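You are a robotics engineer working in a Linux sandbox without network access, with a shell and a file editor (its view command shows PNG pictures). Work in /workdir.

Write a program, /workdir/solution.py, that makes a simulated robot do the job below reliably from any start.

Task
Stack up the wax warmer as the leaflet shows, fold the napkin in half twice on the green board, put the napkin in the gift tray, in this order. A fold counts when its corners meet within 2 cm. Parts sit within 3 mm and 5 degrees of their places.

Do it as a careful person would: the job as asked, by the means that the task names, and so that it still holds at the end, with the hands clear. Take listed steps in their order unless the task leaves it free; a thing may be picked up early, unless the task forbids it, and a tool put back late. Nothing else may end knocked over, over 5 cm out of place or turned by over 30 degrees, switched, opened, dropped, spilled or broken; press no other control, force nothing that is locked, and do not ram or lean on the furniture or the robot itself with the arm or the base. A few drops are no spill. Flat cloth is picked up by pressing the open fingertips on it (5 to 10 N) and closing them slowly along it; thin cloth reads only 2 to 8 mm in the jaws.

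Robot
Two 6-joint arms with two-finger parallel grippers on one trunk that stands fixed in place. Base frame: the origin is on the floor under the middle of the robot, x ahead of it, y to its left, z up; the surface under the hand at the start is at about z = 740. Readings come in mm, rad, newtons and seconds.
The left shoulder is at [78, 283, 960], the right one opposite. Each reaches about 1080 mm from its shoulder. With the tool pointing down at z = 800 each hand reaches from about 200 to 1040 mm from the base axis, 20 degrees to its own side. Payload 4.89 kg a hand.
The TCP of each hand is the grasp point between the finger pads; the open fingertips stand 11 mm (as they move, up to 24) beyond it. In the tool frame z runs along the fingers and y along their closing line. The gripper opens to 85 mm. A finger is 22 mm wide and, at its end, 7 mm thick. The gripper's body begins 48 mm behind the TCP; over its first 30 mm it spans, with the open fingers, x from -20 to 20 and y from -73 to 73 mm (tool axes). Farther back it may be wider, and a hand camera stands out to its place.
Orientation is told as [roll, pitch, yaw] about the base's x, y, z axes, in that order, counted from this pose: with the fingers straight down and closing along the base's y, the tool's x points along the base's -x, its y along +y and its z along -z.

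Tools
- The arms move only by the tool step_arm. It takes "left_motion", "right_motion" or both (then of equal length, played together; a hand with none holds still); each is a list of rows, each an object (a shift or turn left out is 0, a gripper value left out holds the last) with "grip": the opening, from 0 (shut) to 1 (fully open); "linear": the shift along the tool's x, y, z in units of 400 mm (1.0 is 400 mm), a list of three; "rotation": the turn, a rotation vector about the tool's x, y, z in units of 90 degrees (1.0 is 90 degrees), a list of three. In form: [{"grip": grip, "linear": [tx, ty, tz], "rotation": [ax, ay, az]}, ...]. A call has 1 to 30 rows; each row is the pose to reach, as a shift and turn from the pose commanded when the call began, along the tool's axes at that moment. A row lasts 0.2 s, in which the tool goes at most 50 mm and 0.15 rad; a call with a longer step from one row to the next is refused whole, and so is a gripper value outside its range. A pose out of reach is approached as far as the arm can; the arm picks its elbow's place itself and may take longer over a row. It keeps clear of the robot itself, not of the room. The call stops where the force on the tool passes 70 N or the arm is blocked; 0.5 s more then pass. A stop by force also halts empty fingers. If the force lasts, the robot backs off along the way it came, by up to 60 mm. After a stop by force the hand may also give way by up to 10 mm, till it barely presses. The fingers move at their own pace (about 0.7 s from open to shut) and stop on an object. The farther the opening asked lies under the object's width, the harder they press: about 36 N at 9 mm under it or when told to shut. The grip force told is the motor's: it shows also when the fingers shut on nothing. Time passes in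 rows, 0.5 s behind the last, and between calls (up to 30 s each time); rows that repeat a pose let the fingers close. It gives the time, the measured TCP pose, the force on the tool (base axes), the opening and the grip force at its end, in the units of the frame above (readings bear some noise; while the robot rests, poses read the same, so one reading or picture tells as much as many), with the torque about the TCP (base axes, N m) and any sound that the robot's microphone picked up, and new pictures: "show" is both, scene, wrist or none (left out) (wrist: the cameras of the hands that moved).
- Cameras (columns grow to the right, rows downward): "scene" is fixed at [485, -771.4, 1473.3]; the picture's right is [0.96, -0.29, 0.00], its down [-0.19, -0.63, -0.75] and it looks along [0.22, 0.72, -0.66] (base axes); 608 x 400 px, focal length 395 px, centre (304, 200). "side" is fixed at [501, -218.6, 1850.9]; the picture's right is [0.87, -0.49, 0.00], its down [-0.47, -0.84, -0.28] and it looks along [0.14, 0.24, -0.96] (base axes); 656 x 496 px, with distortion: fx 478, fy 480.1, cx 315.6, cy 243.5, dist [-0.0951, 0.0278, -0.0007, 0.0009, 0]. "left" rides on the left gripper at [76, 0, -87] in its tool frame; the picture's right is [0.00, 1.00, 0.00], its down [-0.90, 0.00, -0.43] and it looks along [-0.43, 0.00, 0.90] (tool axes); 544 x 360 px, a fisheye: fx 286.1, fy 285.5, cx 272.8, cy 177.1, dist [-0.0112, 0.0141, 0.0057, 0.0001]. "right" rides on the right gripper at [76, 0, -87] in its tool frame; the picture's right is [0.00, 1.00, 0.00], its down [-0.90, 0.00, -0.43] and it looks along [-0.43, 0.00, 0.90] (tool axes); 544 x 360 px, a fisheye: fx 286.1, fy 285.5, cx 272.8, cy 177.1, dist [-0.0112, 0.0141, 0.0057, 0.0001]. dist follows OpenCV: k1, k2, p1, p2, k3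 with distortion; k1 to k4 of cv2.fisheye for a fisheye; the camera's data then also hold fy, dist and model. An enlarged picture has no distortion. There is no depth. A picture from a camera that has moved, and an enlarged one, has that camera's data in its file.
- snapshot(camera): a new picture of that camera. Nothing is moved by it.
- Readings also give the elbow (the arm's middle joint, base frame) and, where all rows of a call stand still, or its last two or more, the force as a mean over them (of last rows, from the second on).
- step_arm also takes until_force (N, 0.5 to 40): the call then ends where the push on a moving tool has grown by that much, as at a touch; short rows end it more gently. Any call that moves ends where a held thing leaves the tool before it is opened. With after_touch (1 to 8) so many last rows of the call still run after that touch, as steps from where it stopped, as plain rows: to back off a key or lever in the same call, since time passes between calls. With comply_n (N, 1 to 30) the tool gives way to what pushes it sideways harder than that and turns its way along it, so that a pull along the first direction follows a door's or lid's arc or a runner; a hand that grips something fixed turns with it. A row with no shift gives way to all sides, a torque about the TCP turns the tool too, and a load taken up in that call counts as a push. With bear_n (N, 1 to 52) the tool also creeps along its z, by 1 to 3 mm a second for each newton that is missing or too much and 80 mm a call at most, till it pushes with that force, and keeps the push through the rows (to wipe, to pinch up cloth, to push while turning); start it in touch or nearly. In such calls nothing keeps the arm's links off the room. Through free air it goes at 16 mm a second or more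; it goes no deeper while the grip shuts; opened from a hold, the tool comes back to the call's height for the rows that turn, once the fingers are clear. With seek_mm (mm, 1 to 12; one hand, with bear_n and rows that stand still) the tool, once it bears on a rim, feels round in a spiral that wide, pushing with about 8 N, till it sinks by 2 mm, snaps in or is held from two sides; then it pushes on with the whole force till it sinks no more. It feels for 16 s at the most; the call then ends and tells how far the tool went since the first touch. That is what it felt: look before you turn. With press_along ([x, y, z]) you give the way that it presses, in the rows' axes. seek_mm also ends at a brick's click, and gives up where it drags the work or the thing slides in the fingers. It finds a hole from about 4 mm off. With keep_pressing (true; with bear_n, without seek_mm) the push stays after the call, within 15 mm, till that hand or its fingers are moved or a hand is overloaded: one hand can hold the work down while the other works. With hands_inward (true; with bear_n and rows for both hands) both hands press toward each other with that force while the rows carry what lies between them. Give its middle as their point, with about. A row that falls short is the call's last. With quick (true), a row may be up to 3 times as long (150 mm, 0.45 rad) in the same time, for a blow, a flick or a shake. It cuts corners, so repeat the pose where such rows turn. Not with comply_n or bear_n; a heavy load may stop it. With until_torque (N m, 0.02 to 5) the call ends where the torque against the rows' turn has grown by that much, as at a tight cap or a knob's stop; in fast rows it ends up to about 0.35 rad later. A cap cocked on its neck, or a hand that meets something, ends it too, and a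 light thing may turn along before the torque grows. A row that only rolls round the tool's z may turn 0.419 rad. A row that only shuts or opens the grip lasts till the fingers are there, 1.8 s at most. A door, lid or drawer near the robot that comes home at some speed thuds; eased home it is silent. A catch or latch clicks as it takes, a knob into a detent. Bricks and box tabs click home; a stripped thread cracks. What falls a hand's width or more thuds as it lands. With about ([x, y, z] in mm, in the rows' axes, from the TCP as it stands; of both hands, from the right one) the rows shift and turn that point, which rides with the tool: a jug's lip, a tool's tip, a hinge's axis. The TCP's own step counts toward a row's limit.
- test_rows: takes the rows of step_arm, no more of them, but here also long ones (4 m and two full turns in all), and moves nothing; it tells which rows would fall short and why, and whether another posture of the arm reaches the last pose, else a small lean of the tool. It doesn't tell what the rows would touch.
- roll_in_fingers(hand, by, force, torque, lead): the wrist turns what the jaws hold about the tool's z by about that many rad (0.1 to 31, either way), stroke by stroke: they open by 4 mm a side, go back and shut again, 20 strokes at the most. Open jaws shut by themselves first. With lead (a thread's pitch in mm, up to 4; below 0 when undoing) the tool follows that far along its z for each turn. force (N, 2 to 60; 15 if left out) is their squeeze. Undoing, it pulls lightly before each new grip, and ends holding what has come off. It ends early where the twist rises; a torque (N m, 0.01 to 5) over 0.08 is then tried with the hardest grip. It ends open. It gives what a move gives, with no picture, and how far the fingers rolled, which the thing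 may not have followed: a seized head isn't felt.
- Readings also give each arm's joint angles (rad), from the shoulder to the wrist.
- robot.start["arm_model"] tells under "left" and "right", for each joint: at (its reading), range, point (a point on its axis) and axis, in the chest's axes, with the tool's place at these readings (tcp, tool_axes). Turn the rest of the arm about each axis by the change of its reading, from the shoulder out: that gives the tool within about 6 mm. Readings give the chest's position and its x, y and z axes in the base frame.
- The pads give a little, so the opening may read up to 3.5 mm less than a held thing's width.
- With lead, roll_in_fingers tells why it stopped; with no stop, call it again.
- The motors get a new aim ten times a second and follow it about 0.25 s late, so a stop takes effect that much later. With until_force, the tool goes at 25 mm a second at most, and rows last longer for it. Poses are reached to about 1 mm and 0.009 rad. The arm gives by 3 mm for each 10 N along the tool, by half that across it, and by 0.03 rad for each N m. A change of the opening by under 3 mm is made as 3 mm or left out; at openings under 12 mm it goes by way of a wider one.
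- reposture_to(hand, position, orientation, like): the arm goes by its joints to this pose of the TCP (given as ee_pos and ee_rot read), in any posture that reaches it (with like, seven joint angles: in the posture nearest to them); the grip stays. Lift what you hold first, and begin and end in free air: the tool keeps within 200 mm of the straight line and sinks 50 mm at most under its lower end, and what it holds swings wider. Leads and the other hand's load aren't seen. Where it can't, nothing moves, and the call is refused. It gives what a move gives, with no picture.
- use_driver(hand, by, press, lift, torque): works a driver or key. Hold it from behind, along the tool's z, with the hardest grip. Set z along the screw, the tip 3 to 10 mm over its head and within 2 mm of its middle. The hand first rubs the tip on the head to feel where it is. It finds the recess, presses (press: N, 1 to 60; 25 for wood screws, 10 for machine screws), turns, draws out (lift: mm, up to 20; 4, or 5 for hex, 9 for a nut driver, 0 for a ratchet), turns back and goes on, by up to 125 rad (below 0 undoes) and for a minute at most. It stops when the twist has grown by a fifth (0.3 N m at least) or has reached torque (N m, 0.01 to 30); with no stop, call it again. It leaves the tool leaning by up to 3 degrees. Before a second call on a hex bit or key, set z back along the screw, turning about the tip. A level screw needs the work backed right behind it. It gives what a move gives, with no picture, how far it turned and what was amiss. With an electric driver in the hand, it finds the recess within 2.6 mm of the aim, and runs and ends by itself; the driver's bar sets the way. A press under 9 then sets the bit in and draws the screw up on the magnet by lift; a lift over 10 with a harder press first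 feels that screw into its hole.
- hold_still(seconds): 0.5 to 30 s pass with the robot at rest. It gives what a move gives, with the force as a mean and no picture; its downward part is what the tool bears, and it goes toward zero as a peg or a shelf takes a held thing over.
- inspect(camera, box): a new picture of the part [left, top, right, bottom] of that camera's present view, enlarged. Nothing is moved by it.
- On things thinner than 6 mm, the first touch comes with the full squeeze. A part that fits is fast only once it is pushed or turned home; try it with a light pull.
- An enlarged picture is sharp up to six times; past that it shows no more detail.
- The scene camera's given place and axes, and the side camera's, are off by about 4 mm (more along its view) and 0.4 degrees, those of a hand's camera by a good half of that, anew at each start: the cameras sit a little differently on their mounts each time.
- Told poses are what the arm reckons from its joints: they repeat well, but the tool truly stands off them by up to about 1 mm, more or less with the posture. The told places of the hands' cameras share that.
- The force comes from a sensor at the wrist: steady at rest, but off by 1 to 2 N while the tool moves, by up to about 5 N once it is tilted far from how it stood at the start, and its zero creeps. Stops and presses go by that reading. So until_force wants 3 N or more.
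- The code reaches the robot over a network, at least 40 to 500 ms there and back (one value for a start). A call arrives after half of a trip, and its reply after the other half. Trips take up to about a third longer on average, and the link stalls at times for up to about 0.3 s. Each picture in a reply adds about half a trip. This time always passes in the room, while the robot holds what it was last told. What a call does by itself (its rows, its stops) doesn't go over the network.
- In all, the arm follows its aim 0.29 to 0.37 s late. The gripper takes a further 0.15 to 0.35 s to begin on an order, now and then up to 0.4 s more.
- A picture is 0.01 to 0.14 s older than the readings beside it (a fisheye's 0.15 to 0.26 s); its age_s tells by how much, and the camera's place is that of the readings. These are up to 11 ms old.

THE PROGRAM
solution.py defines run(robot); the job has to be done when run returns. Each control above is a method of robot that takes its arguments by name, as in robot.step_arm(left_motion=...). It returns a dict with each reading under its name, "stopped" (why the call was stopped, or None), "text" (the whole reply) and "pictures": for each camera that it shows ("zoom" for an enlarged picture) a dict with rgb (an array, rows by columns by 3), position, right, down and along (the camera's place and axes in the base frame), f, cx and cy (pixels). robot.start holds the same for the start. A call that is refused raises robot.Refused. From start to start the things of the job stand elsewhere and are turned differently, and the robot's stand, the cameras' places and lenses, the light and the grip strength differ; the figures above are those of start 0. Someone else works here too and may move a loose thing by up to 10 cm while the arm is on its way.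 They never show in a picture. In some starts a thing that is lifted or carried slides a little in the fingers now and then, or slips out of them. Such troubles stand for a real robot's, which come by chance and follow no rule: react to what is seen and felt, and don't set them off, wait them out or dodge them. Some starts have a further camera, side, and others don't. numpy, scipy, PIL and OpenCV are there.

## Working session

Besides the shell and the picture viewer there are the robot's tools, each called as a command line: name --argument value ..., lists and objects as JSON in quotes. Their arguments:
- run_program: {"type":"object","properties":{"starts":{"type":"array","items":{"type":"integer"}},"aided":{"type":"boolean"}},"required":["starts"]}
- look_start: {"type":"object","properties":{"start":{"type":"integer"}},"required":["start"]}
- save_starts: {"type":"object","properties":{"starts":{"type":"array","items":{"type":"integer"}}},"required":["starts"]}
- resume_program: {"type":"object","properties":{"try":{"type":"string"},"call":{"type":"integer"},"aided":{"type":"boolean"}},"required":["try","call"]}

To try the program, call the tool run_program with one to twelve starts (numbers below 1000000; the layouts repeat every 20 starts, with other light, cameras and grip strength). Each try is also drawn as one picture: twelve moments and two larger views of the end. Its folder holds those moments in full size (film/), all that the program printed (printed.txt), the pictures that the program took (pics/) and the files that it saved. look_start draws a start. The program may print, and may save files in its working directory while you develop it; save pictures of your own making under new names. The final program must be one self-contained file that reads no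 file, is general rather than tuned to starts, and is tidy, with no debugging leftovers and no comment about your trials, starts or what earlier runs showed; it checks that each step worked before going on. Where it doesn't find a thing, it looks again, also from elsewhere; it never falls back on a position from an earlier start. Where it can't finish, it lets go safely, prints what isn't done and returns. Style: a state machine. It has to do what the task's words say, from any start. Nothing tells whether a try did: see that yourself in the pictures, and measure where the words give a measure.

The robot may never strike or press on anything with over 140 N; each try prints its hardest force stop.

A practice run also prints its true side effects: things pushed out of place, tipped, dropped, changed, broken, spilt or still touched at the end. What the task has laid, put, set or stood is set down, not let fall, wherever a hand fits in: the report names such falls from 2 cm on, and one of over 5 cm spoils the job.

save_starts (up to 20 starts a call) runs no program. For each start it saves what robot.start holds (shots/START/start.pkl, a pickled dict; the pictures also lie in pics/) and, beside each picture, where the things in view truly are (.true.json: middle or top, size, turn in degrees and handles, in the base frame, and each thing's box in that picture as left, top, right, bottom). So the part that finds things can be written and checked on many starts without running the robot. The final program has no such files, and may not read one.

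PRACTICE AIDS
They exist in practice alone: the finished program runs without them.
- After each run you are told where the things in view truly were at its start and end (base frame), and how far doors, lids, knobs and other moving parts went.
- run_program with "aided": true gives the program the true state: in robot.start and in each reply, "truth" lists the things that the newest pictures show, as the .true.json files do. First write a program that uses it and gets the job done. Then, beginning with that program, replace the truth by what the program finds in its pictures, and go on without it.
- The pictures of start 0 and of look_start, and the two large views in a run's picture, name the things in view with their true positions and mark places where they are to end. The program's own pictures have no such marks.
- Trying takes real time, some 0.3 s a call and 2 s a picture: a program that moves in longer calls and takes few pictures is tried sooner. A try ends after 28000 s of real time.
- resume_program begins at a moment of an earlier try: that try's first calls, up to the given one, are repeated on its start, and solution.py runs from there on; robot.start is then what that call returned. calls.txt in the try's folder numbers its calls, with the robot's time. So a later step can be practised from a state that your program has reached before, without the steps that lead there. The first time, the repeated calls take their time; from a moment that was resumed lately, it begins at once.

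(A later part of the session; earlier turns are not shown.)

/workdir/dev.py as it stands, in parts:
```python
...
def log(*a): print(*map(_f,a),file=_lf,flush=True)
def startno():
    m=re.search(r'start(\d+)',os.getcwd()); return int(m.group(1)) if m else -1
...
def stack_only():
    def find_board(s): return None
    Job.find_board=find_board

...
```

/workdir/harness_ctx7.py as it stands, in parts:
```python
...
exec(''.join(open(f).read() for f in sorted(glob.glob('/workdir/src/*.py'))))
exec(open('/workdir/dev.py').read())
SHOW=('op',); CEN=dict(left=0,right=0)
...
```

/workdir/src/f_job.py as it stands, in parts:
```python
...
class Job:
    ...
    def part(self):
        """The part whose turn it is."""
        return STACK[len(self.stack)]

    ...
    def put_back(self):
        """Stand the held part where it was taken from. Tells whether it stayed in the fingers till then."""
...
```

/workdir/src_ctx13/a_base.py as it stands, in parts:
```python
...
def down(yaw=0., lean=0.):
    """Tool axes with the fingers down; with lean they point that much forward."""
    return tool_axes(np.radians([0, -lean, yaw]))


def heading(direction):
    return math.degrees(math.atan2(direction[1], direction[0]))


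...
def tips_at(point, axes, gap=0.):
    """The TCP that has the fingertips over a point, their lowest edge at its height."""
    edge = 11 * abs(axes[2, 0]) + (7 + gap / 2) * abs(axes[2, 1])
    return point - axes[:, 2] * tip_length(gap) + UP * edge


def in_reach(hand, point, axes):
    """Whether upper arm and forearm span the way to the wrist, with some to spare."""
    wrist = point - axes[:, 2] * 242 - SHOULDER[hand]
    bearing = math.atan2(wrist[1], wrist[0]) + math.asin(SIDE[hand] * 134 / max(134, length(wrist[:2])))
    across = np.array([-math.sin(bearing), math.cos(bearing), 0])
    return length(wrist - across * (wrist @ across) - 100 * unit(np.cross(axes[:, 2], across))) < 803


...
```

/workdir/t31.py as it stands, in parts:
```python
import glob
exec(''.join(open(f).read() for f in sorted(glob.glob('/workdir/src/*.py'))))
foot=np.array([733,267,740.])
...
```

```bash
cd /workdir && grep -n -A22 "NOT HOLD" runs/114_start2011/log.txt | cut -c1-190 | head -50; echo ----; grep -A60 "^aim copper\|^aim collar" runs/114_start2014/log.txt | grep -E "fit|ON|LAND" | cut -c1-150; echo; grep -E "REL|F1|GAP" runs/114_start2010/log.txt; cat src/g_cloth.py
```

```text
----
   fit collar 12 0 (596.2,173.6,739.7) d (2.2,-0.4,0.0) q 0.76 err (0.2,-0.4,0.2) 0
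   fit collar 5 0.00 (596.8,173.8,739.7) d (0.6,0.2,0.0) q 0.80 err (0.8,-0.2,0.2) 0
   fit foot 9 0.00 (737.8,160.5,739.7) d (0.6,0.1,0.0) q 0.82 err (-0.2,-0.5,-0.3) 0
   fit collar 4.50 1.50 (737.4,159.8,835.6) d (0.6,-0.8,-0.1) q 0.76 err (0.4,-0.2,-0.9) 0
   fit collar 4.50 1.50 (735.6,160.1,831.0) d (-1.2,-0.4,-0.8) q 0.66 err (-1.4,0.1,-5.5) 0
   fit collar 4.50 1.50 (735.7,160.1,830.7) d (-1.1,-0.4,3.0) q 0.66 err (-1.3,0.1,-5.8) 0
   fit collar 4.50 1.50 (737.4,160.1,823.3) d (0.6,-0.4,-0.4) q 0.67 err (0.4,0.1,-13.2) 0
   fit collar 0 0.00 (737.4,159.7,835.7) d (0.6,-0.0,0.0) q 0.77 err (0.4,-0.3,-0.8) 0
   LAND collar True 1 0.00
   fit foot 9 0.00 (737.4,160.0,739.7) d (-0.4,-0.4,0.0) q 0.82 err (-0.6,-1.0,-0.3) 0
   fit collar 6 0 (737.8,160.1,816.7) d (0.4,0.1,0.0) q 0.81 err (-0.2,-0.9,0.2) 0
   ON collar (0.4,0.1,77.0) (0.0,0.0,76.0) 0
   fit dish 12 0 (835.2,427.3,739.7) d (1.2,1.3,0.0) q 0.71 err (0.2,-0.7,-0.3) 0
   fit dish 5 0.00 (835.5,427.2,739.7) d (0.3,-0.1,0.0) q 0.69 err (0.5,-0.8,-0.3) 0
   fit foot 9 0.00 (737.5,160.5,739.7) d (0.1,0.4,0.0) q 0.80 err (-0.5,-0.5,-0.3) 0
   fit dish 4.50 1.50 (736.7,160.6,848.4) d (0.3,-0.7,0.0) q 0.76 err (0.7,-0.4,-0.6) 0
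   fit dish 4.50 1.50 (737.4,160.3,847.3) d (1.0,-1.0,2.9) q 0.66 err (1.4,-0.7,-1.7) 0
   fit dish 4.50 1.50 (737.7,160.3,843.4) d (1.4,-1.0,3.0) q 0.52 err (1.7,-0.7,-5.6) 0
   fit dish 4.50 1.50 (736.6,160.6,834.6) d (0.2,-0.8,-1.8) q 0.41 err (0.6,-0.4,-14.4) 0
   fit dish 0 0.00 (736.7,160.6,848.4) d (0.3,0.0,0.0) q 0.76 err (0.7,-0.4,-0.6) 0
   LAND dish True 1 0.10
   fit foot 9 0.00 (737.3,160.1,739.7) d (-0.2,-0.3,0.0) q 0.82 err (-0.7,-0.9,-0.3) 0
   fit dish 6 0 (737.8,160.1,828.7) d (0.5,-0.1,0.0) q 0.70 err (-0.2,-0.9,-0.3) 0
   ON dish (0.5,-0.1,89.0) (0.0,0.0,89.0) 0
   fit wax tart 12 0 (662.4,324.2,739.7) d (2.4,4.2,0.0) q 0.51 err (0.4,-0.8,-0.3) 0
   fit wax tart 5 0.00 (661.6,324.7,739.7) d (-0.8,0.4,0.0) q 0.63 err (-0.4,-0.3,-0.3) 0
   fit wax tart 12 0 (660.9,326.0,739.7) d (0.4,-0.2,0.0) q 0.50 err (-0.1,-1.0,-0.3) 0
   fit wax tart 5 0.00 (660.4,325.7,739.7) d (-0.5,-0.3,0.0) q 0.61 err (-0.6,-1.3,-0.3) 0
   fit foot 9 0.00 (737.6,160.4,739.7) d (2.3,0.2,0.0) q 0.75 err (-0.4,-0.6,-0.3) 0
   fit wax tart 4.50 1.50 (736.5,159.7,860.2) d (-0.2,-0.6,0.8) q 0.58 err (0.5,-0.3,0.2) 1
   fit wax tart 4.50 1.50 (737.0,159.6,858.4) d (0.3,-0.7,3.0) q 0.56 err (1.0,-0.4,-1.6) 1
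   fit wax tart 4.50 1.50 (738.1,158.6,854.4) d (1.4,-1.7,3.0) q 0.46 err (2.1,-1.4,-5.6) 1
   fit wax tart 4.50 1.50 (737.5,159.0,847.4) d (0.8,-1.2,0.0) q 0.41 err (1.5,-1.0,-12.6) 1

GAP 1.90 1.90
F1 (-6,3) (-1,2)
GAP 1.90 2.50
REL see (-13,-2) (3,-4) (-6,-14) max 16 @55
REL see (-10,-1) (1,-2) (-9,-10) max 13 @52
GAP 1.90
REL x (-10,0) (1,-3) (-9,-11) max 14 @62
REL che (-9,0) (1,-2) (-7,-6) max 10 @-249
REL che (-9,0) (1,-2) (-7,-6) max 10 @-249
    # ------------------------------------------------------------ looking at the napkin

    def map_from_above(self, hand, centre, half, step=1., height=235):
        """Two looks, since in one the fingers hide the far side."""
        y = max(centre[1], -130) if hand == 'left' else centre[1]
        views = [self.look_from(hand, at((min(centre[0] + dx, 810), y), self.table + height) + self.detour / 3)
                 for dx in (-40, 55)]
        if hand == 'right' and self.tray is None:
            self.rig.cameras[hand].learn_table(views, plane(at(self.board + (225, -150, 0), self.table), 35, 150, 4))
        return FlatMap(views, centre, half, step)

    def find_board(self):
        self.rig.grip(['left'], WIDE)
        middle = at((690, -20) if self.board is None else self.board, self.table + 4)
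        board = self.map_from_above('left', middle, 330, 2., 290).outline('board', 'napkin', least=200)
        if board is None:
            return self.find_board
        self.board = board.centre
        return self.find_tray if abs(board.size[0] - board.size[1]) < 20 else self.find_board

    def see_tray(self):
        middle = self.board - LEFT * 320 if self.tray is None else self.tray.centre
        tray = self.tray_in(self.map_from_above('right', at(middle, self.table + 20), 240, 2.))
        self.tray = tray or self.tray
        return tray

    def tray_in(self, flat):
        """The tray's outline, if it shows whole."""
        tray = flat.outline('tray', least=150)
        if tray and self.tray and any(tray.size < self.tray.size - 25):
            return None
        return tray

    def find_tray(self):
        self.rig.travel(self.parked('left'), self.safe_level)
        return self.see_napkin if self.see_tray() else self.find_tray

    def see_napkin(self):
        """How the napkin lies on the board says what is to be done next."""
        self.rig.travel(self.parked('right'), self.safe_level)
        middle = self.board if self.napkin is None else self.napkin
        self.flat = self.map_from_above('left', at(middle, self.board[2] + 2), 260)
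        napkin = self.flat.outline('napkin')
        if napkin is None:
            self.napkin = None
            return self.see_napkin
        if apart(napkin.centre, middle) > 70:
            self.napkin = napkin.centre
            return self.see_napkin
        self.napkin, self.shape = napkin.centre, napkin
        if self.spread is None:
            self.spread = napkin.size
        halved = tuple(napkin.size < .7 * self.spread)
        if halved == (False, False):
            return self.first_fold
        if halved == (True, False):
            return self.second_fold
        if halved == (True, True) and 'board' not in self.smoothed:
            return self.smooth_on_board
        if not self.in_quarters(napkin):
            raise GiveUp('the napkin lies crooked')
        self.done[1:] = STEPS[1:2]
        return self.to_tray

    def in_quarters(self, napkin):
        return all(napkin.size < self.spread / 2 + 25)

    # ------------------------------------------------------------ handling cloth

    def press(self, hands, force=7.):
        """Bear on the cloth with the open fingertips."""
        rig = self.rig
        idle = {hand: rig.push(hand) for hand in hands}
        sink = dict.fromkeys(hands, 7.)
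        for _ in range(9):
            rig.follow({hand: [(rig.tcp(hand) - UP * sink[hand] * share, rig.axes(hand), None)
                               for share in (1 / 3, 2 / 3, 1, 1, 1)] for hand in hands})
            push = {hand: rig.push(hand) - idle[hand] for hand in hands}
            if all(abs(push[hand] - force) < 1.5 for hand in hands):
                return
            sink = {hand: 2.5 if push[hand] < 1.5 else (force - push[hand]) * .35 for hand in hands}

    def pinch(self, spots, opening):
        """Pinch up the cloth at each hand's (point, axes)."""
        rig = self.rig
        for height in (45, 6):
            rig.go({hand: (tips_at(point + UP * height, axes), axes, opening) for hand, (point, axes) in spots.items()},
                   dwell=2)
        self.press(spots)
        rig.follow({hand: [(rig.tcp(hand) - rig.axes(hand)[:, 2] * (tip_length(gap) - tip_length(opening)),
                            rig.axes(hand), gap) for gap in closing(opening)] for hand in spots})
        rig.grip(spots, 0, rows=6)
        if self.pinched(spots):
            return True
        self.let_cloth_go(spots)
        return False

    def pinched(self, hands):
        return all(self.rig.gap(hand) > .7 for hand in hands)

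    def draw(self, ways):
        """Follow the ways with pinched cloth, going on after a stop as long as the cloth is still held."""
        for _ in range(4):
            if self.rig.follow(ways) is None or not self.pinched(ways):
                break
            hand = next(iter(ways))
            reached = int(np.argmin([length(pose[0] - self.rig.tcp(hand)) for pose in ways[hand]]))
            ways = {hand: way[reached:] for hand, way in ways.items()}

    def let_cloth_go(self, hands, opening=34.):
        rig = self.rig
        rise = {hand: UP * (2 + opening / 8 * abs(rig.axes(hand)[2, 1])) for hand in hands}
        rig.follow({hand: [(rig.tcp(hand) + rise[hand] * i, rig.axes(hand), opening * i / 4)
                           for i in (1, 2, 3, 4, 4, 4)] for hand in hands})
        rig.shift(hands, UP * 50, step=12)

    def laying_ways(self, starts, direction, descent, tilt):
        """Ways on which a hanging fold is drawn along and lowered, the fingers trailing by tilt."""
        hinge = turn(np.cross(UP, direction), tilt)
        steps = resample(descent, [run for run, _ in descent], max(25, descent[-1][0] // 8))
        return {hand: [(tips_at(point + direction * run + UP * height, hinge @ axes), hinge @ axes, None)
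                       for run, height in steps] for hand, (point, axes) in starts.items()}

    def hang_and_lay(self, spots, choices):
        """Lift the pinched line until both halves hang, then lay them along the first ways in reach."""
        rig = self.rig
        ways = next((ways for ways in choices
                     if all(in_reach(hand, *pose[:2]) for hand in ways for pose in ways[hand])), choices[-1])
        for height, step in ((40, 6), (146, 12)):
            rig.go({hand: (tips_at(point + UP * height, axes), axes, None) for hand, (point, axes) in spots.items()},
                   step=step)
        rig.go({hand: way[0] for hand, way in ways.items()}, step=12, dwell=4)
        self.draw({hand: way[1:] for hand, way in ways.items()})
        self.let_cloth_go(spots)

    # ------------------------------------------------------------ folding

    def first_fold(self):
        """Take the middles of the left and right edges; the fold comes to lie on the far side."""
        napkin, level = self.shape, self.board[2] + 1
        middles = {hand: at(napkin.corner(1, SIDE[hand]) + napkin.corner(-1, SIDE[hand]), 2 * level) / 2
                   for hand in HANDS}
        across = unit(middles['left'] - middles['right'])
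        middles = {hand: middles[hand] + napkin.ahead * shift for hand, shift in zip(HANDS, (2.3, .5))}
        spots = {hand: (middle + across * SIDE[hand] * (napkin.edge(middle, across * SIDE[hand]) - 17),
                        down(heading(across))) for hand, middle in middles.items()}
        self.rig.travel({hand: (tips_at(point + UP * 130, axes), axes, None) for hand, (point, axes) in spots.items()},
                        self.safe_level)
        if self.pinch(spots, 40):
            half = apart(spots['left'][0], spots['right'][0]) / 2
            middle = at((np.clip(480, self.board[0] - 180, self.board[0] - 100), self.board[1] - 15), level)
            starts = {hand: (middle + LEFT * SIDE[hand] * half, down(90)) for hand in HANDS}
            self.hang_and_lay(spots, [self.laying_ways(starts, AHEAD, self.FIRST_DESCENT, tilt)
                                      for tilt in range(30, -1, -5)])
            self.napkin = middle + AHEAD * 85
        return self.see_napkin

    def second_fold(self):
        """Take both ends of the strip's middle line; the fold comes to lie on the tray's side."""
        rig, strip, level = self.rig, self.shape, self.board[2] + 3
        spots = {}
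        for hand, end, inset, aside, lean in (('right', 1, 2, 0, -4), ('left', -1, 20, 2, 24)):
            outward = strip.ahead * end
            inside = self.flat.onto_stripe(strip.centre + outward * (strip.size[0] / 2 - 20), strip.left)
            point = inside + outward * (strip.edge(inside, outward, (-20, 20)) - inset) + strip.left * aside
            spots[hand] = (at(point, level), down(strip.yaw, lean))
        above = {hand: (tips_at(point + UP * 110, axes), axes, None) for hand, (point, axes) in spots.items()}
        rig.travel({**above, 'left': (above['left'][0] + LEFT * 200 + UP * 60, *above['left'][1:])}, self.safe_level)
        rig.go(above)
        if self.pinch(spots, 40):
            half = apart(spots['left'][0], spots['right'][0]) / 2 + 1          # a little taut
            y = self.tray.centre[1] + 250 + self.SECOND_DESCENT[-1][0]
            near, far = self.board[0] - 85, self.board[0] + 85
            choices = []
            for x in np.linspace(np.clip(self.tray.centre[0], near, far), near, 12):
                starts = {'right': (at((x + half, y), level - 2), down(0, -4)),
                          'left': (at((x - half, y), level - 2), down(0, 24))}
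                choices.append(self.laying_ways(starts, -LEFT, self.SECOND_DESCENT, 30))
            self.hang_and_lay(spots, choices)
            self.napkin = (rig.tcp('left') + rig.tcp('right')) / 2 + LEFT * 80
            rig.move({'right': (rig.tcp('right') + (0, -150, 100), down(), None),
                      'left': (rig.tcp('left') + (0, 80, 100), down(), None)})
        return self.see_napkin

    def smooth(self, napkin, floor):
        """Stroke the springy folds flat with the shut fingers, which also draws the upper layers even."""
        rig, axes = self.rig, down(napkin.yaw)
        meeting = at(napkin.centre + napkin.ahead * napkin.edge(napkin.centre, napkin.ahead, (-40, -30))
                     - napkin.left * napkin.edge(napkin.centre, -napkin.left, (30, 40)), floor)
        rig.travel({'right': (tips_at(meeting + UP * 110, axes), axes, 0)}, self.safe_level)
        for stroke in self.STROKES:
            start, end = (meeting + napkin.ahead * x + napkin.left * y for x, y in stroke)
            way = np.linspace(start + UP * 35, end + UP * 2, 12)
            rig.go({'right': (tips_at(way[0], axes), axes, 0)}, dwell=1)
            rig.follow({'right': [(tips_at(point, axes), axes, None) for point in (*way, way[-1], way[-1])]})
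            rig.shift(['right'], UP * 45, step=9)
        rig.grip(['right'], WIDE)

    def smooth_on_board(self):
        self.rig.travel(self.parked('left'), self.safe_level)
        self.smooth(self.shape, self.board[2])
        self.smoothed.add('board')
        return self.see_napkin

    # ------------------------------------------------------------ into the tray

    def scoop(self):
        """Shovel one finger under the second fold, steeply at first, and shut the jaws on all four layers."""
        rig, napkin, opening, steep = self.rig, self.shape, 36, 26
        aside, depth = self.SCOOPS[self.attempt % len(self.SCOOPS)]
        inside = at(napkin.centre + napkin.ahead * aside, self.board[2])
        fold = inside - napkin.left * napkin.edge(inside, -napkin.left, (-10, 0, 10))

        def pose(advance, roll, height):
            axes = turn(napkin.ahead, roll) @ down(napkin.yaw)
            middle = fold + napkin.left * (advance + opening / 2 * math.cos(math.radians(roll)))
            return tips_at(middle + UP * height, axes, opening), axes, opening

        rig.travel({'right': pose(-14, steep, 90)}, self.safe_level)
        rig.go({'right': pose(-14, steep, 8)}, dwell=2)
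        rig.shift(['right'], -UP * 14, step=3, until_force=3)
        rig.settle()
        floor = rig.tcp('right')[2] - pose(-14, steep, 0)[0][2] + .4
        stages = [(-14, steep, floor), (7, steep, floor), (15, 50, floor + .5), (depth, 50, floor + .5)]
        rig.follow({'right': [pose(*stage) for stage in resample(stages, [0, 5, 11, 15], 16)]})
        rig.shift(['right'], UP * 12 + napkin.left * 4, step=4)      # where the finger has missed, the jaws shut on air
        rig.follow({'right': [(rig.tcp('right'), rig.axes('right'), gap) for gap in closing(opening)]})
        rig.grip(['right'], 0)
        return self.pinched(['right'])

    def slip_off(self):
        self.rig.grip(['right'], 22)
        self.rig.shift(['right'], -self.rig.axes('right')[:, 2] * 50, step=8)

    def to_tray(self):
        """Draw the napkin by its second fold over the tray's rim, so that it trails flat behind."""
        rig, napkin = self.rig, self.shape
        rig.travel(self.parked('left'), self.safe_level)
        if not self.see_tray() and not self.attempt:
            return self.to_tray
        if not self.scoop():
            self.slip_off()
            return self.see_napkin
        grip = rig.tcp('right') + rig.axes('right')[:, 2] * tip_length(0)
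        goal = at(self.tray.centre - self.tray.left * 53, self.table + 25)
        distance, way = apart(grip, goal), []
        marks = [0, min(40, .4 * distance), max(distance - 60, .5 * distance), distance]
        for share in np.linspace(0, 1, max(12, int(distance / 9) + 1))[1:]:
            height = np.interp(share * distance, marks, [grip[2], self.table + 56, self.table + 56, goal[2]])
            axes = turn(UP, napkin.yaw + (self.tray.yaw - napkin.yaw) * share) @ turn(AHEAD, 50 - 15 * share) @ down()
            tips = at(grip + (goal - grip) * (min(1, 2 * share), share, 0), height)
            way.append((tips - axes[:, 2] * tip_length(0), axes, None))
        self.draw({'right': way})
        self.slip_off()
        return self.check_tray

    def check_tray(self):
        self.rig.grip(['right'], WIDE)
        flat = self.map_from_above('right', at(self.tray.centre, self.table + 10), 260)
        napkin = flat.outline('napkin')
        self.tray = self.tray_in(flat) or self.tray
        if napkin is None or self.tray.overhang(napkin) > 0:
            self.napkin = None if napkin is None else napkin.centre
            return self.see_napkin if self.attempt % 2 else self.check_tray
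        if 'tray' not in self.smoothed:
            self.smooth(napkin, self.table + 5)
            self.smoothed.add('tray')
            return self.check_tray
        if not self.in_quarters(napkin):
            del self.done[1]
        self.done.append(STEPS[2])
        return None

    # ------------------------------------------------------------ the end

    def withdraw(self):
        """Set down whatever is still held, and take the hands clear."""
        rig = self.rig
        if self.held is not None:
            self.put_back()
        hands = [hand for hand in HANDS if .7 < rig.gap(hand) < 10]
        if hands:
            rig.shift(hands, UP * (self.table + 45 - min(rig.tcp(hand)[2] for hand in hands)), step=5, until_force=4)
            self.let_cloth_go(hands)
        for hand in HANDS:
            rig.shift([hand], UP * max(0, self.safe_level - rig.tcp(hand)[2]), step=25)
        rig.move({**self.parked('left'), **self.parked('right')})


def run(robot):
    job = Job(robot)
    try:
        job.run()
    except (GiveUp, robot.Refused) as trouble:
        print('Stopped: %s.' % trouble)
    try:
        job.withdraw()
    except robot.Refused as trouble:
        print('The hands could not be taken clear: %s' % trouble)
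    for step in STEPS:
        print('%s: %s' % ('Done' if step in job.done else 'NOT DONE', step))
```

```bash
cd /workdir && grep -A22 "^aim wax tart #0" runs/114_start2014/log.txt | cut -c1-170; cat > solution.py <<'E'
import glob,sys
exec(''.join(open(f).read() for f in sorted(glob.glob('/workdir/src/*.py'))))
exec(open('/workdir/dev.py').read())
stack_only()
moved=set()
_gp=Job.grasp_pose
def gp(s):
    if s.part not in (TART,DISH,DOME,COLLAR) or s.part in moved:
        r=_gp(s); log('   pose',heading(-r[1][:,0]),r[1][:,2]); return r
    axes=down(0,-20); s.hover_axes=axes
    return tips_at(s.loose[s.part]+UP*s.part.hold,axes,s.part.width),axes,s.part.width+22
Job.grasp_pose=gp
_ca=Job.carry
def carry(s):
    if s.part in (TART,DISH,DOME,COLLAR) and s.part not in moved:
        moved.add(s.part); a=math.radians({2014:0,2011:25}[startno()])
        s.home=s.foot+(48+s.part.radius)*np.array([math.cos(a),math.sin(a),0])
        s.put_back(); s.slipped_at=s.home+UP*30
        return s.survey
    return _ca(s)
Job.carry=carry
E
```

```text
aim wax tart #0 t256 c162
   fit wax tart 12 0 (662.4,324.2,739.7) d (2.4,4.2,0.0) q 0.51 err (0.4,-0.8,-0.3) 0
grasp wax tart #0 t260 c166
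   fit wax tart 5 0.00 (661.6,324.7,739.7) d (-0.8,0.4,0.0) q 0.63 err (-0.4,-0.3,-0.3) 0
carry wax tart #0 t268 c171
   STOP stopped in row 3 (left hand): the held thing left the tool; the commanded pose is now the measured one
   NOT HOLDING 22.40 (688.9,314.3,792.7) home (662.4,324.2,739.7) foot (737.3,160.1,739.7) t 269.60 {'centre': [661.0, 327.0, 748.0], 'tilt': 0}
survey wax tart #0 t272 c173
   found dish [735, 160, 828] 0.55/0.17
   found wax tart [660, 324, 739] 0.72/0.02 dome [850, 284, 739] 0.61/0.22
find_fallen wax tart #0 t292 c192
   found wax tart [660, 326, 739] 0.81/0.08
aim wax tart #1 t306 c204
   fit wax tart 12 0 (660.9,326.0,739.7) d (0.4,-0.2,0.0) q 0.50 err (-0.1,-1.0,-0.3) 0
grasp wax tart #1 t311 c208
   fit wax tart 5 0.00 (660.4,325.7,739.7) d (-0.5,-0.3,0.0) q 0.61 err (-0.6,-1.3,-0.3) 0
carry wax tart #1 t320 c213
align wax tart #0 t325 c214
   fit foot 9 0.00 (737.6,160.4,739.7) d (2.3,0.2,0.0) q 0.75 err (-0.4,-0.6,-0.3) 0
   fit wax tart 4.50 1.50 (736.5,159.7,860.2) d (-0.2,-0.6,0.8) q 0.58 err (0.5,-0.3,0.2) 1
   fit wax tart 4.50 1.50 (737.0,159.6,858.4) d (0.3,-0.7,3.0) q 0.56 err (1.0,-0.4,-1.6) 1
   fit wax tart 4.50 1.50 (738.1,158.6,854.4) d (1.4,-1.7,3.0) q 0.46 err (2.1,-1.4,-5.6) 1
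   fit wax tart 4.50 1.50 (737.5,159.0,847.4) d (0.8,-1.2,0.0) q 0.41 err (1.5,-1.0,-12.6) 1
```

run_program --starts '[2011,2014]' --aided true

```text
start 2011: the program ran to its end; ended at 202 s after 127 calls; force stops 0; side effects: none; picture: runs/115_start2011/film.png
truly, at the start (base frame, mm): warmer foot middle [735.0, 266.0, 750.0], turned 47.0 degrees; tealight cup middle [675.0, 430.0, 749.0], turned -20.0 degrees; tealight middle [937.0, 512.0, 756.0], turned 103.0 degrees; warmer sleeve middle [665.0, 515.0, 775.0], turned -119.0 degrees; copper collar middle [874.0, 277.0, 749.0], turned 70.0 degrees; melting dish middle [787.0, 411.0, 750.0], turned -56.0 degrees; wax tart middle [609.0, 394.0, 748.0], turned 169.0 degrees; pierced dome middle [900.0, 426.0, 760.0], turned -139.0 degrees; napkin middle [732.0, 6.0, 744.0], its own corners [[588.0, 154.0, 745.0], [584.0, -128.0, 745.0], [868.0, -137.0, 745.0], [871.0, 145.0, 745.0]], 100% lying open; green board top [760.0, 30.0, 744.0], turned -90.0 degrees; gift tray top [743.0, -293.0, 745.0], turned -94.0 degrees; gift tray middle [743.0, -293.0, 751.0], turned -94.0 degrees
truly, at the end (base frame, mm): warmer foot middle [733.0, 266.0, 750.0], turned 46.0 degrees; tealight cup middle [733.0, 266.0, 758.0], turned 20.0 degrees; tealight middle [734.0, 266.0, 769.0], turned 102.0 degrees; warmer sleeve middle [733.0, 266.0, 789.0], turned -124.0 degrees; copper collar middle [874.0, 277.0, 749.0], turned 70.0 degrees; melting dish middle [787.0, 411.0, 750.0], turned -56.0 degrees; wax tart middle [609.0, 394.0, 748.0], turned 169.0 degrees; pierced dome middle [900.0, 426.0, 760.0], turned -139.0 degrees; napkin middle [732.0, 6.0, 744.0], its own corners [[588.0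, 154.0, 745.0], [584.0, -128.0, 745.0], [868.0, -137.0, 745.0], [871.0, 145.0, 745.0]], 100% lying open; green board top [760.0, 30.0, 744.0], turned -90.0 degrees; gift tray top [743.0, -293.0, 745.0], turned -94.0 degrees; gift tray middle [743.0, -293.0, 751.0], turned -94.0 degrees
Stopped: a hand fell short of its goal.
NOT DONE: stack the wax warmer
NOT DONE: fold the napkin twice
NOT DONE: put the napkin in the gift tray

start 2014: the program ran to its end; ended at 539 s after 377 calls; force stops 0; side effects: none; picture: runs/115_start2014/film.png
truly, at the start (base frame, mm): warmer foot middle [737.0, 162.0, 750.0], turned 81.0 degrees; tealight cup middle [613.0, 452.0, 749.0], turned 75.0 degrees; tealight middle [766.0, 309.0, 756.0], turned 24.0 degrees; warmer sleeve middle [699.0, 422.0, 775.0], turned 98.0 degrees; copper collar middle [596.0, 174.0, 749.0], turned -145.0 degrees; melting dish middle [835.0, 428.0, 750.0], turned 110.0 degrees; wax tart middle [662.0, 325.0, 748.0], turned -92.0 degrees; pierced dome middle [852.0, 287.0, 760.0], turned -63.0 degrees; napkin middle [694.0, -66.0, 744.0], its own corners [[545.0, 76.0, 745.0], [551.0, -205.0, 745.0], [835.0, -203.0, 745.0], [828.0, 78.0, 745.0]], 100% lying open; green board top [710.0, -70.0, 744.0], turned -90.0 degrees; gift tray top [761.0, -380.0, 745.0], turned -94.0 degrees; gift tray middle [761.0, -380.0, 751.0], turned -94.0 degrees; wax tablet middle [705.0, 670.0, 789.0], turned -82.0 degrees; folded class t-shirt middle [752.0, 677.0, 771.0], turned -89.0 degrees; warmer leaflet middle [1059.0, 266.0, 873.0], turned -96.0 degrees; folded class t-shirt middle [744.0, 669.0, 750.0], turned -91.0 degrees
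truly, at the end (base frame, mm): warmer foot middle [738.0, 161.0, 750.0], turned 81.0 degrees; tealight cup middle [738.0, 161.0, 758.0], turned 75.0 degrees; tealight middle [738.0, 161.0, 769.0], turned 24.0 degrees; warmer sleeve middle [738.0, 162.0, 789.0], turned 101.0 degrees; copper collar middle [738.0, 162.0, 826.0], turned -146.0 degrees; melting dish middle [738.0, 162.0, 839.0], turned 110.0 degrees; wax tart middle [739.0, 162.0, 849.0], turned -102.0 degrees; pierced dome middle [737.0, 161.0, 863.0], turned -64.0 degrees; napkin middle [694.0, -66.0, 744.0], its own corners [[545.0, 76.0, 745.0], [551.0, -205.0, 745.0], [835.0, -203.0, 745.0], [828.0, 78.0, 745.0]], 100% lying open; green board top [710.0, -70.0, 744.0], turned -90.0 degrees; gift tray top [761.0, -380.0, 745.0], turned -94.0 degrees; wax tablet middle [705.0, 670.0, 789.0], turned -82.0 degrees; gift tray middle [761.0, -380.0, 751.0], turned -94.0 degrees; folded class t-shirt middle [752.0, 677.0, 771.0], turned -89.0 degrees; folded class t-shirt middle [744.0, 669.0, 750.0], turned -91.0 degrees
Done: stack the wax warmer
NOT DONE: fold the napkin twice
NOT DONE: put the napkin in the gift tray
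```

```bash
cd /workdir && grep -vE "fit (foot|tealight|sleeve)|4.50 1.50|held" runs/115_start2014/log.txt | sed -n '/^aim collar #0/,$p' | cut -c1-140 | head -90; tail -4 runs/115_start2011/log.txt; cat src/*.py > solution.py; cp -r src src_ctx14; awk 'length>120' solution.py; python3 -m py_compile solution.py
```

```text
aim collar #0 t177 c120
   fit collar 12 0 (596.2,173.2,739.7) d (2.2,-0.8,0.0) q 0.81 err (0.2,-0.8,0.2) 0
grasp collar #0 t183 c125
   fit collar 5 0.00 (596.2,172.6,739.7) d (0.0,-0.6,0.0) q 0.84 err (0.2,-1.4,0.2) 0
survey collar #0 t201 c133
   found sleeve [737, 160, 753] 0.38/0.13
   found collar [814, 162, 739] 0.20/0.06 dish [834, 426, 739] 0.49/0.20 wax tart [660, 324, 739] 0.63/0.03 dome [850, 284, 739] 0.60/0.21
find_fallen collar #0 t223 c152
   found collar [814, 160, 739] 0.31/0.13
aim collar #1 t241 c164
   pose -0.00 (-0.1,0.0,-1.0)
   fit collar 12 0 (814.4,159.8,739.7) d (-0.3,-0.8,0.0) q 0.74 err (0.4,-1.2,0.2) 0
grasp collar #1 t246 c168
   pose -0.00 (-0.1,0.0,-1.0)
   fit collar 5 0.00 (814.9,159.5,739.7) d (0.5,-0.3,0.0) q 0.59 err (0.9,-1.5,0.2) 0
carry collar #1 t255 c173
align collar #0 t258 c174
   fit collar 0 0.00 (737.3,159.3,836.1) d (-0.4,0.1,0.0) q 0.78 err (0.3,-0.7,0.6) 0
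lower collar #0 t261 c177
   LAND collar True 1 0.10
check collar #0 t268 c181
   fit collar 6 0 (738.0,161.0,816.7) d (0.2,0.6,0.0) q 0.81 err (-0.0,-1.0,0.2) 0
   ON collar (0.2,0.6,77.0) (0.0,1.0,76.0) 0
aim dish #0 t270 c184
   fit dish 12 0 (835.3,427.2,739.7) d (1.3,1.2,0.0) q 0.71 err (0.3,-0.8,-0.3) 0
grasp dish #0 t276 c189
   fit dish 5 0.00 (835.2,426.8,739.7) d (-0.1,-0.4,0.0) q 0.72 err (0.2,-1.2,-0.3) 0
survey dish #0 t295 c197
   found collar [735, 160, 816] 0.27/0.11
   found dish [814, 158, 739] 0.46/0.16 wax tart [660, 322, 739] 0.63/0.07 dome [850, 284, 739] 0.61/0.21
find_fallen dish #0 t315 c216
   found dish [814, 158, 739] 0.55/0.21
aim dish #1 t331 c228
   pose -0.00 (-0.2,0.0,-1.0)
   fit dish 12 0 (815.7,159.0,739.7) d (0.9,0.5,0.0) q 0.68 err (-0.3,-1.0,-0.3) 0
grasp dish #1 t336 c232
   pose -0.00 (-0.2,0.0,-1.0)
   fit dish 5 0.00 (815.6,158.5,739.7) d (-0.1,-0.4,0.0) q 0.69 err (-0.4,-1.5,-0.3) 0
carry dish #1 t345 c237
align dish #0 t349 c238
   fit dish 0 0.00 (736.3,159.7,848.8) d (0.1,-0.1,0.0) q 0.77 err (0.3,-1.3,-0.2) 0
lower dish #0 t352 c241
   LAND dish True 1 0.30
check dish #0 t358 c245
   fit dish 6 0 (737.6,161.3,828.7) d (-0.4,0.7,0.0) q 0.68 err (0.6,-0.7,-0.3) 0
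   ON dish (-0.4,0.7,89.0) (-1.0,1.0,89.0) 0
aim wax tart #0 t361 c248
   fit wax tart 12 0 (662.1,324.3,739.7) d (2.1,2.3,0.0) q 0.53 err (0.1,-0.7,-0.3) 0
grasp wax tart #0 t366 c252
   fit wax tart 5 0.00 (661.3,323.9,739.7) d (-0.8,-0.4,0.0) q 0.65 err (-0.7,-1.1,-0.3) 0
survey wax tart #0 t382 c260
   found dish [735, 160, 828] 0.58/0.19
   found wax tart [802, 158, 739] 0.45/0.01 dome [850, 284, 739] 0.62/0.25
find_fallen wax tart #0 t402 c279
   found wax tart [802, 158, 739] 0.46/0.04
aim wax tart #1 t417 c291
   pose 10.00 (-0.3,-0.1,-0.9)
   fit wax tart 12 0 (801.7,158.7,739.7) d (-1.3,0.1,0.0) q 0.60 err (-0.3,-1.3,-0.3) 0
grasp wax tart #1 t423 c295
   pose 10.00 (-0.3,-0.1,-0.9)
   fit wax tart 5 0.00 (801.6,158.4,739.7) d (-0.1,-0.4,0.0) q 0.75 err (-0.4,-1.6,-0.3) 0
carry wax tart #1 t431 c300
align wax tart #0 t434 c301
   fit wax tart 0 0.00 (736.1,159.7,860.2) d (0.6,-0.1,0.0) q 0.62 err (0.1,-1.3,0.2) 0
lower wax tart #0 t437 c304
   LAND wax tart True 1 0.10
check wax tart #0 t444 c308
   fit wax tart 6 0 (738.9,160.8,840.7) d (0.8,0.2,0.0) q 0.71 err (-0.1,-1.2,-0.3) 0
   ON wax tart (0.8,0.2,101.0) (1.0,1.0,99.0) 0
aim dome #0 t446 c311
   fit dome 12 0 (852.3,285.6,739.7) d (2.3,1.6,0.0) q 0.70 err (0.3,-1.4,0.2) 0
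grasp dome #0 t451 c315
   fit dome 5 0.00 (852.1,285.3,739.7) d (-0.2,-0.2,0.0) q 0.64 err (0.1,-1.7,0.2) 0
survey dome #0 t466 c323
   found wax tart [738, 160, 840] 0.69/0.03
   found dome [818, 158, 739] 0.43/0.12
find_fallen dome #0 t489 c342
   found dome [818, 158, 739] 0.48/0.12
aim dome #1 t504 c354
   pose -0.00 (-0.2,0.0,-1.0)
   fit dome 12 0 (818.6,159.0,739.7) d (0.5,0.4,0.0) q 0.70 err (-0.4,-1.0,0.2) 0
grasp dome #1 t510 c358
   pose -0.00 (-0.2,0.0,-1.0)
   fit dome 5 0.00 (818.2,158.8,739.7) d (-0.4,-0.2,0.0) q 0.64 err (-0.8,-1.2,0.2) 0
carry dome #1 t517 c363
align dome #0 t521 c364
   fit dome 0 0.00 (737.9,159.8,871.5) d (0.2,0.0,0.0) q 0.78 err (-0.1,-1.2,0.0) 0
lower dome #0 t524 c367
   LAND dome True 1 0.40
check dome #0 t531 c371
aim collar #0 t192 c121
   SHORT left (861.1,274.9,933.8) (874.7,276.0,934.5)
   SHORT left (860.8,275.1,933.6) (874.7,276.0,934.5)
END [] 201.60 cpu 18.12
```

```bash
cd /workdir && python3 -c "
exec(open('solution.py').read())
for x in (830,845,860,874): print(x,in_reach('left',np.array([x,276,934.5]),down(0,-20)))"
```

```text
830 True
845 False
860 False
874 False
```

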